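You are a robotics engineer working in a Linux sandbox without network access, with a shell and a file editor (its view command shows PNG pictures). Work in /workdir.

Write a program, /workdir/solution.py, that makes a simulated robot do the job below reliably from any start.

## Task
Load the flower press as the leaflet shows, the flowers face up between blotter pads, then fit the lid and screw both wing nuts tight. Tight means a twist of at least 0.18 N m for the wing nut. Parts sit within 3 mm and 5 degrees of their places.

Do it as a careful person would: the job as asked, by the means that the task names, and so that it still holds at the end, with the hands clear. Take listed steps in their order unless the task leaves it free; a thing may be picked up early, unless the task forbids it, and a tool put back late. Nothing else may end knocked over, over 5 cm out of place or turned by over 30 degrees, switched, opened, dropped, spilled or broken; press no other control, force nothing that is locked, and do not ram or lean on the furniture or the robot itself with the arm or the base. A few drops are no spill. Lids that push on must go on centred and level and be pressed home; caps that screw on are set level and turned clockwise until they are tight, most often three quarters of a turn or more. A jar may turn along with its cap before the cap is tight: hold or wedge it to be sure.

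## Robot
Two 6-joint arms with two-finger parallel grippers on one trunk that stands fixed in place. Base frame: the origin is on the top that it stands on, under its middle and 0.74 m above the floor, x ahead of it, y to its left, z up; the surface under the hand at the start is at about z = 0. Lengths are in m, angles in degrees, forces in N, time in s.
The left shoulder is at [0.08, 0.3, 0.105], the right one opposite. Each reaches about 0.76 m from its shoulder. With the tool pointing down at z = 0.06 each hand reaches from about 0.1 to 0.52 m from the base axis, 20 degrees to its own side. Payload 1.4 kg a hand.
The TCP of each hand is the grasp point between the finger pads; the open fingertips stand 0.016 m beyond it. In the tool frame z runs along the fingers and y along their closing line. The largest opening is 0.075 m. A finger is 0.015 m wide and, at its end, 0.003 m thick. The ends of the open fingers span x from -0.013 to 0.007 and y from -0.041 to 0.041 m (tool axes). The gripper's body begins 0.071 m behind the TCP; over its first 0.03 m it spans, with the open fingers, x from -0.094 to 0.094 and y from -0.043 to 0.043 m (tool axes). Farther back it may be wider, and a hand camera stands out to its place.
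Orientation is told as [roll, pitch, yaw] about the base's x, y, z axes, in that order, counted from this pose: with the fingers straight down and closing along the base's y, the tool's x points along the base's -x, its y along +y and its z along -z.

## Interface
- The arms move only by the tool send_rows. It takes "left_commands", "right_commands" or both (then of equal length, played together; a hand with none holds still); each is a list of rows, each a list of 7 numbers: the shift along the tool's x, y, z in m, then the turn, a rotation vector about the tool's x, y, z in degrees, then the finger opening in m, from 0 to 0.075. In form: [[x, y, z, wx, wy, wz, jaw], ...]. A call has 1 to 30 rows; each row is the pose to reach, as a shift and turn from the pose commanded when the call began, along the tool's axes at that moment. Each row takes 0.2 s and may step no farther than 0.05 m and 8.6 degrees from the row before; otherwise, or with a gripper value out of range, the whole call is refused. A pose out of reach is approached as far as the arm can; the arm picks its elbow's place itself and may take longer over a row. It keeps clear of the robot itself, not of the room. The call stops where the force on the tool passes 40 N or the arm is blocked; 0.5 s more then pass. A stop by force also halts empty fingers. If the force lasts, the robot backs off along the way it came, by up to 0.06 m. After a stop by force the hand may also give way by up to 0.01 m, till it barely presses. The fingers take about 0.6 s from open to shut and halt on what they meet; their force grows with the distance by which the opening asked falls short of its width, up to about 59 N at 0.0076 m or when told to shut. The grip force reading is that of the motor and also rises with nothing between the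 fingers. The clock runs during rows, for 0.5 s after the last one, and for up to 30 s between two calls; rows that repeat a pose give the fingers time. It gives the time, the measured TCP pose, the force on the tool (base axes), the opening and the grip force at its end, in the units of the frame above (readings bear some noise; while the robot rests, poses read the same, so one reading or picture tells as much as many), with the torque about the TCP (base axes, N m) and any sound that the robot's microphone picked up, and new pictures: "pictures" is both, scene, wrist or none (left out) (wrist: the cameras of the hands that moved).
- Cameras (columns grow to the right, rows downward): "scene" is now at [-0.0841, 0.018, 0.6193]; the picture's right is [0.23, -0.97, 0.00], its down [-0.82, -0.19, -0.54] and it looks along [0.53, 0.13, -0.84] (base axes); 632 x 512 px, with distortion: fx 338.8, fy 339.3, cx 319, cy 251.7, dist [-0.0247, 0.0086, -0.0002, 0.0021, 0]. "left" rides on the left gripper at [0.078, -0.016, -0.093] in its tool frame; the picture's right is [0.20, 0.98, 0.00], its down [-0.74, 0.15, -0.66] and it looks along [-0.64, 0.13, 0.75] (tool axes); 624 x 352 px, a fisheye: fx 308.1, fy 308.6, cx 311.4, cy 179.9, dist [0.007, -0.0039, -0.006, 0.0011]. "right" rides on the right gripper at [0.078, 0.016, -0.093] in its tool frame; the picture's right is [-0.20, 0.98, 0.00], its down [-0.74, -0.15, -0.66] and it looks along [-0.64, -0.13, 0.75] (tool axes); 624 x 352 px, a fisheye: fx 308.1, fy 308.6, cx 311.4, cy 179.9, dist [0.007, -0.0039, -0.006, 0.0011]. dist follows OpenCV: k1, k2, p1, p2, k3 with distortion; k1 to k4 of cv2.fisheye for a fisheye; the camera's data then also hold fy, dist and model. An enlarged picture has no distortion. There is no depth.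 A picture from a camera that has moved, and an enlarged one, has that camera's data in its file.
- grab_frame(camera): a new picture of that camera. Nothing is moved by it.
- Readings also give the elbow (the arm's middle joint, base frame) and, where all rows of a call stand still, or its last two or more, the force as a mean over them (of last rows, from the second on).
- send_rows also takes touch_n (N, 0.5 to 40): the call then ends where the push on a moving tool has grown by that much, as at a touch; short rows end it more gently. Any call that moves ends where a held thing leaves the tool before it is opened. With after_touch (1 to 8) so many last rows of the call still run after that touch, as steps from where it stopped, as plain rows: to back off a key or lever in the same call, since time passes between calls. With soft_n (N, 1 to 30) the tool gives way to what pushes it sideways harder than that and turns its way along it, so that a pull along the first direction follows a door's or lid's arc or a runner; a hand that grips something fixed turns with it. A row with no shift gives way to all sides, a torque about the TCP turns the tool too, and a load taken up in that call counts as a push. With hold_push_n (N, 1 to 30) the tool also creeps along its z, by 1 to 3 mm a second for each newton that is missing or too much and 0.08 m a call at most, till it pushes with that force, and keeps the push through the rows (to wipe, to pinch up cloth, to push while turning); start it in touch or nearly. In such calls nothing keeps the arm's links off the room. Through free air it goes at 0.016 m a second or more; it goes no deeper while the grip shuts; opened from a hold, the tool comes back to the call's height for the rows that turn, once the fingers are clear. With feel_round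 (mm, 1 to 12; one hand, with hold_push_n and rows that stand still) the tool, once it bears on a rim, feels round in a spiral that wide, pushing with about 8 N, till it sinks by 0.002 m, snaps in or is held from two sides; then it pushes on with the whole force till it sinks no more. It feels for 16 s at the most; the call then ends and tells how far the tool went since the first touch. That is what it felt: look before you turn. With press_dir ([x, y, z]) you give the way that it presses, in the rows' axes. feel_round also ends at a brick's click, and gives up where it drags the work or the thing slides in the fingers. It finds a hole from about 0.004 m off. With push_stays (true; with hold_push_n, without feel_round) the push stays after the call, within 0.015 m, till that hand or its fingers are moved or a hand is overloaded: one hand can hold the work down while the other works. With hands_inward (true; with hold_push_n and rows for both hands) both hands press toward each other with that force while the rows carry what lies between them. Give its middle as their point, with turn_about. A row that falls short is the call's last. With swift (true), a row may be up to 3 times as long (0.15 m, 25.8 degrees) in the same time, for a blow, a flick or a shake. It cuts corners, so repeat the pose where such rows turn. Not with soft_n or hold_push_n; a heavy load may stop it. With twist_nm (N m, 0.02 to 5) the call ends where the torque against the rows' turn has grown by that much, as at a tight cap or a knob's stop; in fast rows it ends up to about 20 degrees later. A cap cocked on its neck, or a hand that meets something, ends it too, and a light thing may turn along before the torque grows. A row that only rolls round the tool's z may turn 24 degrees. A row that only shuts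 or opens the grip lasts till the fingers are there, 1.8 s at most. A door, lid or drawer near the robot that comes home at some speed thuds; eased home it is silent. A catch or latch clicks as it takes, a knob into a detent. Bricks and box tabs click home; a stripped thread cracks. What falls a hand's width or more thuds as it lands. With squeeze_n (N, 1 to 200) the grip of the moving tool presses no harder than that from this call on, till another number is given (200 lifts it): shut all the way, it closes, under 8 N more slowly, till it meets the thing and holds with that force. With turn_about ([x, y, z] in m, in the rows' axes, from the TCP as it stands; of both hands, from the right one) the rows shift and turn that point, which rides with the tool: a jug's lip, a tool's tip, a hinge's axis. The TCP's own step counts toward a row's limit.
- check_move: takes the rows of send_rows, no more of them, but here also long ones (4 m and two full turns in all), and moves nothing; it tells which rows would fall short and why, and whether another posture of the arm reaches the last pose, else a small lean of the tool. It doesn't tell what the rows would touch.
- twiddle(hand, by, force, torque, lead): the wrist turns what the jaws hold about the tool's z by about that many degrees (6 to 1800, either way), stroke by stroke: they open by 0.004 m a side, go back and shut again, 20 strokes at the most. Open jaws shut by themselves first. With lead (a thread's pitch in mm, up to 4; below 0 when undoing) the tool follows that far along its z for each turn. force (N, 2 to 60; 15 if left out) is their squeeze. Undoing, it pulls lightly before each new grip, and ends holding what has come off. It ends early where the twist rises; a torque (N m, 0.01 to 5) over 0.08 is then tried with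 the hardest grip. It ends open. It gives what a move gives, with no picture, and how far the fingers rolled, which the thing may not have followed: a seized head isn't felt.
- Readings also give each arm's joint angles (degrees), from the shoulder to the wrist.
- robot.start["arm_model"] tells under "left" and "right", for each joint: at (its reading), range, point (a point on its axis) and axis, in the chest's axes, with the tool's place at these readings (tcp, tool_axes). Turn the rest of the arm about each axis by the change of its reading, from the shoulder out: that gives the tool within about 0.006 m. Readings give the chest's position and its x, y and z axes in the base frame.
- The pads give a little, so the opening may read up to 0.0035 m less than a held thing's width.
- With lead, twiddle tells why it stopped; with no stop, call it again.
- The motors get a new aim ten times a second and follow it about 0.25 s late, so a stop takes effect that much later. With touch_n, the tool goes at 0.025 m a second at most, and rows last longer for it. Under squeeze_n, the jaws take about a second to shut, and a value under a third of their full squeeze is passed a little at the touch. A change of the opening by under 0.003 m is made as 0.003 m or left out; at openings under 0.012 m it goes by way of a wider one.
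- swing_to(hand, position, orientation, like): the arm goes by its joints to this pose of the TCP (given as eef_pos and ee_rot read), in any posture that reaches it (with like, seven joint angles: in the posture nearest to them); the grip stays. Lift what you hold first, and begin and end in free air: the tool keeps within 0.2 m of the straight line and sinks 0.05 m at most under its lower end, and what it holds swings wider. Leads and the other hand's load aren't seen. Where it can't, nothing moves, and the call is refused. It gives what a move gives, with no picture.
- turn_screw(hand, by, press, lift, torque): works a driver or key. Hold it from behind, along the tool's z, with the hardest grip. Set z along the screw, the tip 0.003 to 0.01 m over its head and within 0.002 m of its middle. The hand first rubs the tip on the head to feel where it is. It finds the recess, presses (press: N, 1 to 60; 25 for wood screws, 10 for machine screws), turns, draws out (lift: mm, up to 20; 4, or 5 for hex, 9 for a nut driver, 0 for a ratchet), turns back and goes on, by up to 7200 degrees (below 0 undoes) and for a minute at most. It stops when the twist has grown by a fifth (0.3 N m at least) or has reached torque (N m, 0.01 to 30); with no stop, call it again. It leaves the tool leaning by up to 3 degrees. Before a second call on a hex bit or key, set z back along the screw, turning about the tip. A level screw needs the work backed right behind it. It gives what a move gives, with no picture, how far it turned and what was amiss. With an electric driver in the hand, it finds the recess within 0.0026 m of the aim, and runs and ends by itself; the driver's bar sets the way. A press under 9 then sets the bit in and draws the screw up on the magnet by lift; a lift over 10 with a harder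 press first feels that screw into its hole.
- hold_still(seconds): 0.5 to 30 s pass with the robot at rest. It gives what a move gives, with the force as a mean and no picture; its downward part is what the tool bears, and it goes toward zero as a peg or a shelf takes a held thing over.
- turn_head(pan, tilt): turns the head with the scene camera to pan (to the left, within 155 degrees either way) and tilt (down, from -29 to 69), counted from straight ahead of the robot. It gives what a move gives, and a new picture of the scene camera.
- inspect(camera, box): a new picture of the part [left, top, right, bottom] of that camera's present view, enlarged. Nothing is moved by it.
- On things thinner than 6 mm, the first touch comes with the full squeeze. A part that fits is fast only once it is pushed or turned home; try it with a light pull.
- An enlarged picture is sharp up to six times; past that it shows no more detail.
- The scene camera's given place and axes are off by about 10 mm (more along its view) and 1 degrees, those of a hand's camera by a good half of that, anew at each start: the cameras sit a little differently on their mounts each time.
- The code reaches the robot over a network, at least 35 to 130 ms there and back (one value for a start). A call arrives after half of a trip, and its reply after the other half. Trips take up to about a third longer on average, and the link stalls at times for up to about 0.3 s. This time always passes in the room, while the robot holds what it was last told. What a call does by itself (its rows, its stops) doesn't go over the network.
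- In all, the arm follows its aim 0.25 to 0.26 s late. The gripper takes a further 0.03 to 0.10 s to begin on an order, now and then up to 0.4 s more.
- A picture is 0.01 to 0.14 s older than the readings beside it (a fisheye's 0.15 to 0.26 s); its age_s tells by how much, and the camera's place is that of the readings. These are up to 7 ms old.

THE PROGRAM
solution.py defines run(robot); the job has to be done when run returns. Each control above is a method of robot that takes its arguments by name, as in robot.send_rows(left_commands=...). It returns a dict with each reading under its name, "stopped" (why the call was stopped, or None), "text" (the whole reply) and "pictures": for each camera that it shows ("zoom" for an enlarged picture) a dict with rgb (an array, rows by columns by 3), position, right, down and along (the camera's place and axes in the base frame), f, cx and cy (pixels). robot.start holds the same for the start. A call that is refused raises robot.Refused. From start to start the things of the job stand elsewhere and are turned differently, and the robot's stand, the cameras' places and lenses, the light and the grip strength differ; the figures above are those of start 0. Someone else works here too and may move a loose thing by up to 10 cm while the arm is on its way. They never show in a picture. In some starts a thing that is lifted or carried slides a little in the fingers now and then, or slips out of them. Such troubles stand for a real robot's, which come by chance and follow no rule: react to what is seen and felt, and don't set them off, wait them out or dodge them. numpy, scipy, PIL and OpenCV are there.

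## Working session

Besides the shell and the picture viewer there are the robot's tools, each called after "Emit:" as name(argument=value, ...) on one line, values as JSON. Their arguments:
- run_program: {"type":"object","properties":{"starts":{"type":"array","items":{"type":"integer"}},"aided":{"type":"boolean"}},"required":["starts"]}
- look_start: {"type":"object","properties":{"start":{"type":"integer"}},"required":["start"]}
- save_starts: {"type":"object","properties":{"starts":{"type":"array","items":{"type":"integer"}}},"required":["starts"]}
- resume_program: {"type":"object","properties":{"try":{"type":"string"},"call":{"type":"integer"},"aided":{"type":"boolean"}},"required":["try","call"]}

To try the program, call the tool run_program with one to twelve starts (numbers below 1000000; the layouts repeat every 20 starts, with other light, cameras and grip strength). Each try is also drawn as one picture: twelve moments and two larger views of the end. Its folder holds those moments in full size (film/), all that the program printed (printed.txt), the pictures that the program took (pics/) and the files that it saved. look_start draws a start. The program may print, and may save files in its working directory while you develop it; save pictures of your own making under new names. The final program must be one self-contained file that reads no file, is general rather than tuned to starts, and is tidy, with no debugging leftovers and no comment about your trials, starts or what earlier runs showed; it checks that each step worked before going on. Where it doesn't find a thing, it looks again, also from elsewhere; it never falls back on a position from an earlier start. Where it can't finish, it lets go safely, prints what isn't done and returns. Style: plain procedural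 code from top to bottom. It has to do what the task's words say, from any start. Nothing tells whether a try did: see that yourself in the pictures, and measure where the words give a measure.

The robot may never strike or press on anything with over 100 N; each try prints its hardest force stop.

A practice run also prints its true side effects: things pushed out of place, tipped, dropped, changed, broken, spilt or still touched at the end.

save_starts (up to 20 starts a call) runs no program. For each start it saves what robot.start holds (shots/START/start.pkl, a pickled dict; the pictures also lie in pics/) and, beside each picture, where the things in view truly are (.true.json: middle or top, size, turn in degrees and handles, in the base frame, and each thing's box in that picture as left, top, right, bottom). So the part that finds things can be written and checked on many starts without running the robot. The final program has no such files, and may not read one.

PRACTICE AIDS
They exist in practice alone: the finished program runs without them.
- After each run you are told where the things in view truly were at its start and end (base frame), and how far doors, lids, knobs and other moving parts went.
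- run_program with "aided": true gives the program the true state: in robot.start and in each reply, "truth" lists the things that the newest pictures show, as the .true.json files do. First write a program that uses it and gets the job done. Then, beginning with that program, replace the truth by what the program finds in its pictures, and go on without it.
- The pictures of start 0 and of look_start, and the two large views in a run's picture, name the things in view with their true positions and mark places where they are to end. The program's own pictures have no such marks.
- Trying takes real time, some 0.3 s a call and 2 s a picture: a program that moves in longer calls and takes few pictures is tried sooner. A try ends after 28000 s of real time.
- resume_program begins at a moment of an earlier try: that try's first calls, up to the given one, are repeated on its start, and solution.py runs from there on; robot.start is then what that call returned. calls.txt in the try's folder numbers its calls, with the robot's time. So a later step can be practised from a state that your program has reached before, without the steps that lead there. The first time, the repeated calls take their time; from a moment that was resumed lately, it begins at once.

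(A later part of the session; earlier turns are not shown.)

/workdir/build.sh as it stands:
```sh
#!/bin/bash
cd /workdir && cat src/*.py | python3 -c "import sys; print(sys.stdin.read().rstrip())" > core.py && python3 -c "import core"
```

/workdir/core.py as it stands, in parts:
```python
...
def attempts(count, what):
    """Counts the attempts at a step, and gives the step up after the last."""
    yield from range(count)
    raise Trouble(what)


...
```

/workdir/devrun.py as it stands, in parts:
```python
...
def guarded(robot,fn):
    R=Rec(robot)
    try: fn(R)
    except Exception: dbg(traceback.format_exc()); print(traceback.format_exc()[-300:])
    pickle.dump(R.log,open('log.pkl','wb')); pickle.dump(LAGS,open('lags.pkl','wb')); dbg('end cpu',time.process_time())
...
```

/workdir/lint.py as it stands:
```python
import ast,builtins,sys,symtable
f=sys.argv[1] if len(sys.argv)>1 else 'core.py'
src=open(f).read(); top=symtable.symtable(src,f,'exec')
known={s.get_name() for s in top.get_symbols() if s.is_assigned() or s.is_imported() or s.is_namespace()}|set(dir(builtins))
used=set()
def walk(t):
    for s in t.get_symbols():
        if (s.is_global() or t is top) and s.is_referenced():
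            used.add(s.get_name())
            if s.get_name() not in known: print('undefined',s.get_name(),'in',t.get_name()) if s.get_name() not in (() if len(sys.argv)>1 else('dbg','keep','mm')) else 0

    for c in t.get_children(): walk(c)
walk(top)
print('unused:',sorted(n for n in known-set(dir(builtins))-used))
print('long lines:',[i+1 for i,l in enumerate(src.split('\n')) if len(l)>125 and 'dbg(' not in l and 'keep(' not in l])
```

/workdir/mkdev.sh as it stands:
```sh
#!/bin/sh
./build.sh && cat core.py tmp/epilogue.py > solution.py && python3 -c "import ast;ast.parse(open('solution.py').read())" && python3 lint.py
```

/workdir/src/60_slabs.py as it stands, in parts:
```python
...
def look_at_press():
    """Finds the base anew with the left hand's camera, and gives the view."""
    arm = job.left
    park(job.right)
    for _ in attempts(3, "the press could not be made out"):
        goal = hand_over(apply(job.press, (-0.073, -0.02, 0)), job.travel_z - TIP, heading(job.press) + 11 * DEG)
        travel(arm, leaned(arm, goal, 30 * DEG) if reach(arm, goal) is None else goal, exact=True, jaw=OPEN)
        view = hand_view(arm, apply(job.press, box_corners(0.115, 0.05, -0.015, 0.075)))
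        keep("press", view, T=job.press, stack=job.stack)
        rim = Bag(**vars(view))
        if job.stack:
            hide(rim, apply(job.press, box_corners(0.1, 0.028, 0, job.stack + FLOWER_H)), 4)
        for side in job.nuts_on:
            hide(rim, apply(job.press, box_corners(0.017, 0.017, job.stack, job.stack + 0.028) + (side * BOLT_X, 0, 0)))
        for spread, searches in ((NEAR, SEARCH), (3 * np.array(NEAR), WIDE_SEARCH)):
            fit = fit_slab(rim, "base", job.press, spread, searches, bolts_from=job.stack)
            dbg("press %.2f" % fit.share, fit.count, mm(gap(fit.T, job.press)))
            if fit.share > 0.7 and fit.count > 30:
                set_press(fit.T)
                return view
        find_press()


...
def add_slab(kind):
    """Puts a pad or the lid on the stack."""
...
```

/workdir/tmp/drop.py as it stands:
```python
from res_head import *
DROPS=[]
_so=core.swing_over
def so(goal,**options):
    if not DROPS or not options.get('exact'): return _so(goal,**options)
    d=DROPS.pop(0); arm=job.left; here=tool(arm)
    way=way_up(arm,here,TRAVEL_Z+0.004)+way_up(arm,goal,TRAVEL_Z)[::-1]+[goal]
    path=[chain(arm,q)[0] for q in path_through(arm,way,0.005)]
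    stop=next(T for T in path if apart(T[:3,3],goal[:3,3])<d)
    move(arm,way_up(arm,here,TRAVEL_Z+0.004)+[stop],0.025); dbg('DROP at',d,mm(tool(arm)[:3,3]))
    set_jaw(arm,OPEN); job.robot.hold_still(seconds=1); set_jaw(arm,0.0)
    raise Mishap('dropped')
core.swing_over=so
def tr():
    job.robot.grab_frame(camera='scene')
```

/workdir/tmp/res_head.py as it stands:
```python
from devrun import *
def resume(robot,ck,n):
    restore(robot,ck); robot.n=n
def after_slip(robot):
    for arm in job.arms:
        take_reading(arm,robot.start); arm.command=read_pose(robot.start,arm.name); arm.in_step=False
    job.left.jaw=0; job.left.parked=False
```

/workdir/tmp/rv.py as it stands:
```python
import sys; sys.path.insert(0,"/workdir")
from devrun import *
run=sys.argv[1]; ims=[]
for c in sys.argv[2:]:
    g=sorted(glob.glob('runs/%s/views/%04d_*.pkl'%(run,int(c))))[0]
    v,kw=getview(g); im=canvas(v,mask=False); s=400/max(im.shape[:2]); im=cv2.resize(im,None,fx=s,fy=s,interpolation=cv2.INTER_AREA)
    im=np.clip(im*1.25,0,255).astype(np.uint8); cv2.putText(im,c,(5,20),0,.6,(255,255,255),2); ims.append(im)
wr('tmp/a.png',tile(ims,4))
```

```bash
cd /workdir; grep "press" runs/047_start53/dbg.txt | tail -9 | cut -c1-120; ls runs/047_start53/views | tail -6; python3 tmp/rv.py 047_start53 171 174 253 257
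```

```text
[256 247s] press 0.52 34 [-1.08 -0.44  0.37 -0.02 -0.29  0.  ]
[261 253s] press 0.54 35 [-0.07  2.02  0.09 -0.02 -0.11  0.87]
[261 253s] press 0.54 35 [-0.1   2.03  0.21 -0.02 -0.21  0.91]
[266 259s] press 0.52 34 [ 0.1   2.16 -0.02  0.02 -0.16  0.97]
[266 259s] press 0.52 34 [ 0.06  2.18  0.1   0.04 -0.29  1.01]
    fit = fit_top(look_at_press(), kind)
  File "/workdir/core.py", line 1532, in look_at_press
    for _ in attempts(3, "the press could not be made out"):
core.Trouble: the press could not be made out
0243_015_press.pkl
0246_016_take_pad.pkl
0253_017_scene_mishap.pkl
0256_018_press.pkl
0261_019_press.pkl
0266_020_press.pklTraceback (most recent call last):
  File "/workdir/tmp/rv.py", line 5, in <module>
    g=sorted(glob.glob('runs/%s/views/%04d_*.pkl'%(run,int(c))))[0]
      ~~~~~~~~~~~~~~~~~~~~~~~~~~~~~~~~~~~~~~~~~~~~~~~~~~~~~~~~~~^^^
IndexError: list index out of range
```

View /workdir/tmp/a.png

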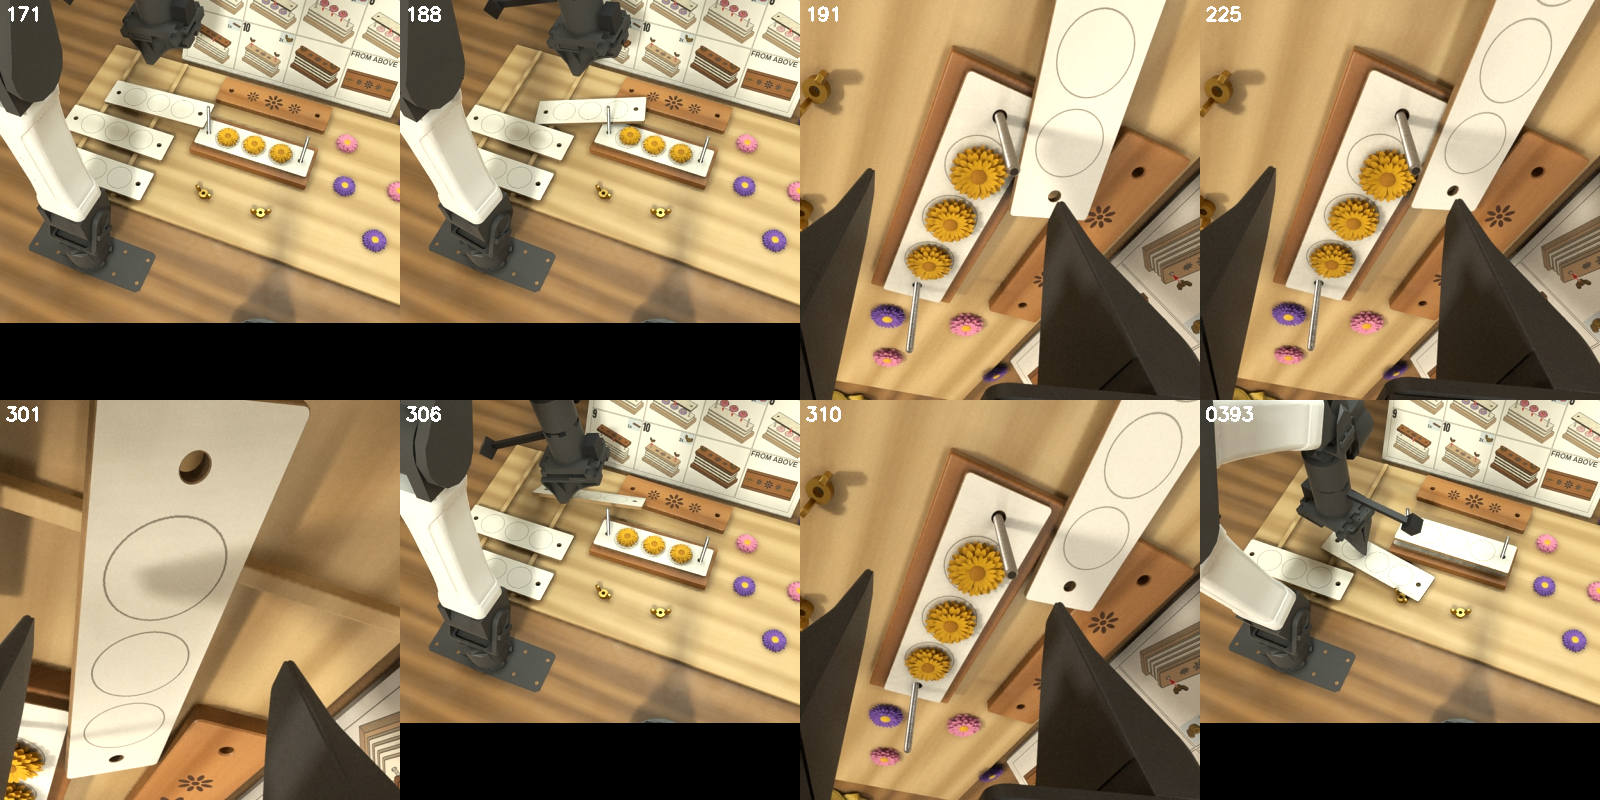

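```bash
cd /workdir; python3 - <<'E'
p='src/60_slabs.py'; s=open(p).read()
s=s.replace('''    """Finds the base anew with the left hand's camera, and gives the view."""
''','''    """Finds the base anew with the left hand's camera, and gives the view. Later looks allow for a hidden part."""
''')
s=s.replace('for _ in attempts(3, "the press could not be made out"):','for attempt in attempts(3, "the press could not be made out"):')
s=s.replace('if fit.share > 0.7 and fit.count > 30:','if fit.share > (0.7, 0.5, 0.4)[attempt] and fit.count > (30, 25, 20)[attempt]:')
open(p,'w').write(s)
E
./build.sh; python3 lint.py; cat > solution.py <<'E'
import sys; sys.path.insert(0,'/workdir'); sys.path.insert(0,'/workdir/tmp')
from drop import *
def go(robot):
    resume(robot,'/workdir/runs/041_start53/ck_yellow_161.pkl',161)
    add_slab('pad'); dbg('DONE 1'); tr()
    DROPS[:]=[0.11]
    add_slab('pad'); dbg('DONE 2'); tr()
    DROPS[:]=[0.075,0.05]
    add_slab('lid'); dbg('DONE 3'); tr()
def run(robot): guarded(robot,go)
E
```

```text
unused: ['run']
long lines: []
```

Emit:
resume_program(try="041_start53", call=161, aided=true)

```text
start 53: the program ran to its end; ended at 766 s after 223 calls; force stops 0; side effects: none; picture: runs/048_start53/film.png
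truly, at the start (base frame, m): press base middle [0.327, 0.12, 0.052], turned -90.0 degrees; blotter pad middle [0.191, 0.36, 0.019], turned -90.0 degrees; yellow chrysanthemum head middle [0.213, -0.008, 0.013], turned -34.0 degrees; yellow chrysanthemum head middle [0.35, -0.204, 0.013], turned -107.0 degrees; yellow chrysanthemum head middle [0.274, -0.211, 0.013], turned 12.0 degrees; blotter pad middle [0.275, 0.36, 0.019], turned -90.0 degrees; purple aster head middle [0.237, -0.113, 0.013], turned -39.0 degrees; purple aster head middle [0.317, -0.045, 0.013], turned 8.0 degrees; purple aster head middle [0.489, -0.123, 0.01], turned -172.0 degrees; blotter pad middle [0.359, 0.36, 0.019], turned -90.0 degrees; pink daisy head middle [0.21, -0.234, 0.011], turned -92.0 degrees; pink daisy head middle [0.339, -0.132, 0.013], turned -120.0 degrees; pink daisy head middle [0.404, -0.028, 0.013], turned -74.0 degrees; blotter pad middle [0.443, 0.36, 0.019], turned -90.0 degrees; press lid middle [0.439, 0.12, 0.014], turned -90.0 degrees; wing nut middle [0.217, 0.17, 0.017], turned -110.0 degrees
truly, at the end (base frame, m): press base middle [0.327, 0.12, 0.052], turned -89.0 degrees; blotter pad middle [0.191, 0.36, 0.019], turned -90.0 degrees; yellow chrysanthemum head middle [0.325, 0.168, 0.035], turned -62.0 degrees; yellow chrysanthemum head middle [0.324, 0.073, 0.034], turned -97.0 degrees; yellow chrysanthemum head middle [0.325, 0.121, 0.034], turned 2.0 degrees; blotter pad middle [0.326, 0.119, 0.048], turned 91.0 degrees; purple aster head middle [0.237, -0.113, 0.013], turned -39.0 degrees; purple aster head middle [0.317, -0.045, 0.013], turned 8.0 degrees; purple aster head middle [0.489, -0.123, 0.01], turned -172.0 degrees; blotter pad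 middle [0.328, 0.12, 0.042], turned -90.0 degrees; pink daisy head middle [0.21, -0.234, 0.011], turned -92.0 degrees; pink daisy head middle [0.339, -0.132, 0.013], turned -120.0 degrees; pink daisy head middle [0.404, -0.028, 0.013], turned -74.0 degrees; blotter pad middle [0.326, 0.121, 0.027], turned -89.0 degrees; press lid middle [0.377, 0.149, 0.033], turned -89.0 degrees; wing nut middle [0.217, 0.17, 0.017], turned -110.0 degrees
rkdir/core.py", line 1785, in add_slab
    hold, grip = take_slab(kind, next_slab(kind, attempt > 0))
                                 ~~~~~~~~~^^^^^^^^^^^^^^^^^^^
  File "/workdir/core.py", line 1563, in next_slab
    raise Trouble("the %s was not found" % kind)
core.Trouble: the lid was not found
```

```bash
cd /workdir; grep -v glide runs/048_start53/dbg.txt | cut -c1-150 | grep -v "laid\|\] pad\|see yel\|width 0.03\|low way\|in hand"| sed -n '/DONE 1/,$p' | head -90
```

```text
[189 64s] DONE 1
[190 65s] grip cost 0.0 [ 0.03 -0.    8.5 ] tilt 0 yaw -90
[192 69s] take pad 0.96 151 [-0.04  1.07  0.35 -0.27  0.    0.05]
[192 70s] grip cost 0.0 [-0.01 -0.    8.5 ] tilt 0 yaw -90
[194 75s] width 0.0554 21.2
[195 80s] DROP at 0.11 [311.76 224.14 130.01]
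[198 85s] MISHAP dropped
[202 90s] press 0.48 32 [-0.88  0.5  -0.1   0.02 -0.16  1.24]
[202 90s] press 0.48 32 [-0.8   0.51 -0.12 -0.06 -0.5   1.33]
[207 95s] press 0.53 35 [-1.35  0.84 -0.12  0.02 -0.13  1.75]
[207 95s] on top pad 0.99 176 [ 1.05 -0.23 -5.27 -0.03  0.21 -1.97]
[209 98s] press 0.51 35 [-0.18  0.25 -0.13  0.02 -0.15 -0.01]
[209 98s] press 0.53 36 [-0.09  0.23 -0.31 -0.08 -0.46  0.07]
[214 104s] press 0.49 33 [-1.62  0.79 -0.04  0.   -0.12  1.72]
[214 104s] press 0.51 34 [-1.56  0.78 -0.1  -0.08 -0.34  1.77]
[217 107s] grip cost 1.1 [20.   0.   8.5] tilt 3 yaw 89
[220 116s] take pad 0.99 139 [0.13 0.05 0.53 0.07 0.22 0.04]
[220 116s] grip cost 1.1 [20.   0.   8.5] tilt 3 yaw 89
[223 123s] width 0.0554 21.7
[226 139s] held pad 0.87 115 1 [0.07 0.58 0.31 0.09 0.1  0.09]
[237 167s] first [ 0.13 -0.41 -2.25 -0.82  1.04 -0.12]
[238 168s] held pad 0.86 113 1 [-0.02 -0.13  1.12  2.52 -0.05  0.04]
[238 168s] MISSED
[241 176s] held pad 0.90 121 1 [ 0.02 -0.01 -0.03 -0.02  0.04 -0.01]
[248 193s] first [-0.25  0.31 -0.76 -0.57  0.79  0.01]
[249 194s] held pad 0.89 121 1 [-0.   -0.21  1.47  3.49  0.04  0.02]
[249 194s] MISSED
[252 200s] held pad 0.92 128 1 [-0.01  0.05  0.05  0.02  0.03  0.01]
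[256 212s] first [ 1.75  0.17 -8.19 -0.53  0.98 -0.14]
[257 214s] held pad 0.91 126 1 [-0.01  0.03 -0.23 -0.61  0.02 -0.  ]
[257 214s] MISSED
[260 221s] held pad 0.93 129 1 [-0.02 -0.02  0.01 -0.   -0.07  0.01]
[267 239s] first [-0.88  1.99 -8.56 -1.11  1.36 -0.26]
[268 241s] held pad 0.90 124 1 [ 0.02  0.06 -0.51 -1.2   0.06 -0.04]
[268 241s] MISSED
[271 247s] held pad 0.91 125 1 [ 0.04 -0.03  0.01 -0.03 -0.12  0.03]
[277 260s] first [-1.98  0.57 -2.77 -0.39  0.94  0.15]
[278 261s] held pad 0.91 125 1 [-0.    0.    0.03  0.06  0.07 -0.01]
[279 267s] down [-1.88  0.85 -0.87 -0.63  0.75  0.28]
[283 274s] press 0.94 62 [ 1.52  0.22 -0.08 -0.04 -0.14 -0.72]
[283 274s] on top pad 0.99 176 [-0.32 -1.59 -0.08 -0.09  0.12  0.36]
[283 274s] DONE 2
[284 274s] grip cost 0.0 [0.  0.  6.5] tilt 0 yaw -90
[286 278s] take lid 1.00 176 [ 0.61  0.77  0.37  0.17 -0.16  0.03]
[286 278s] grip cost 0.0 [ 0.02 -0.02  6.5 ] tilt 0 yaw -90
[288 284s] width 0.0573 46.3
[289 289s] DROP at 0.075 [408.92 136.51 109.34]
[292 293s] MISHAP dropped
[297 299s] press 0.95 59 [ 0.79  0.56  0.13  0.01 -0.08  0.17]
[297 299s] on top lid 0.17 22 [-3.36 -2.36  0.88 -0.08  0.   -0.71]
[299 302s] press 0.94 62 [-0.74 -0.64  0.12 -0.01 -0.13 -0.09]
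[307 314s] grip cost 5.2 [0.02 0.02 6.5 ] tilt 0 yaw -90
[307 314s]   end cost 0.0 [array([101.03,   0.03,   6.43])] tilt 0 gap 8.4
[307 314s] ROOM [20.    0.09  0.  ] [-18.99  73.6   -2.39] tilt 0
[313 329s]   width 0.0574
[314 334s]   drawn [19.71 -0.16 -0.18  0.36  0.07  0.09] 0.0574
[314 334s] MISHAP the lid lay too near the press
[320 348s] press 0.95 63 [ 0.34  0.06 -0.01 -0.04 -0.13 -0.05]
[329 360s] grip cost 0.2 [ 0.01 -0.02  6.5 ] tilt 0 yaw -90
[332 368s] take lid 0.97 171 [ 1.42  0.98 -0.34  0.09  0.01  0.07]
[332 368s] grip cost 0.0 [ 0.02 -0.02  6.5 ] tilt 0 yaw -90
[335 376s] width 0.0573 46.6
[336 381s] DROP at 0.05 [373.03 147.12 129.77]
[339 387s] MISHAP dropped
[343 392s] press 0.87 54 [-0.02 -0.04  0.19 -0.02 -0.09 -0.  ]
[343 392s] on top lid 0.13 18 [ 3.27 -2.35  2.93  0.89 -0.67  1.44]
[345 395s] press 0.85 56 [-0.06 -0.25  0.1   0.01 -0.16 -0.02]
[384 461s] Traceback (most recent call last):
  File "/workdir/devrun.py", line 39, in guarded
    try: fn(R)
         ~~^^^
  File "solution.py", line 9, in go
    add_slab('lid'); dbg('DONE 3'); tr()
    ~~~~~~~~^^^^^^^
  File "/workdir/core.py", line 1785, in add_slab
    hold, grip = take_slab(kind, next_slab(kind, attempt > 0))
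                                 ~~~~~~~~~^^^^^^^^^^^^^^^^^^^
  File "/workdir/core.py", line 1563, in next_slab
    raise Trouble("the %s was not found" % kind)
core.Trouble: the lid was not found

[384 461s] end cpu 18.780591795
```

```bash
cd /workdir; python3 tmp/rv.py 048_start53 199 202 340 343
```

```text
(no output)
```

View /workdir/tmp/a.png

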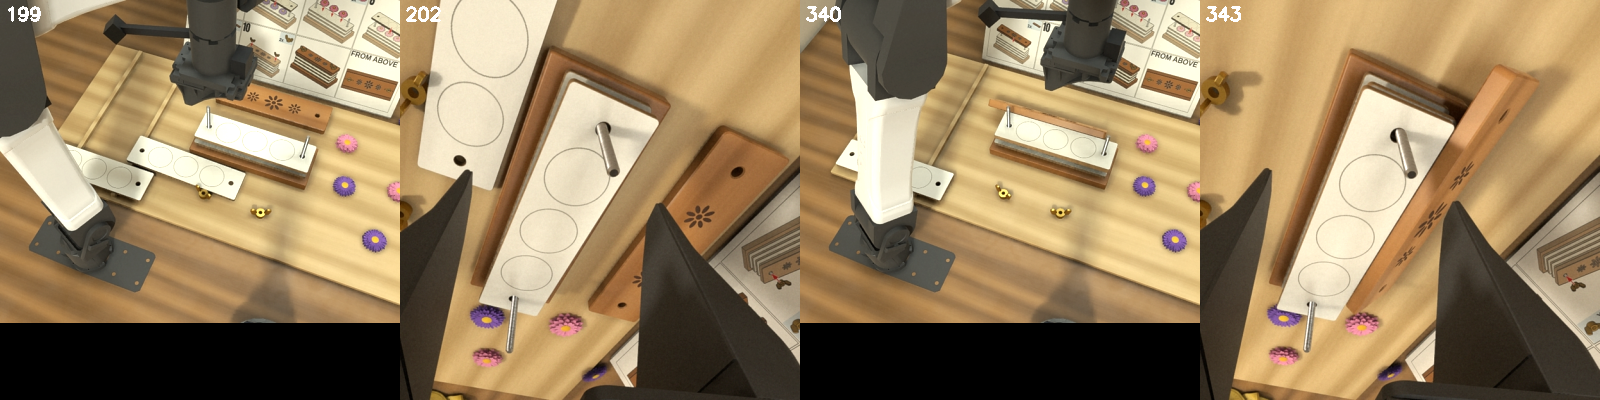

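```bash
cd /workdir
./mkdev.sh
```

```text
unused: ['run']
long lines: []
```

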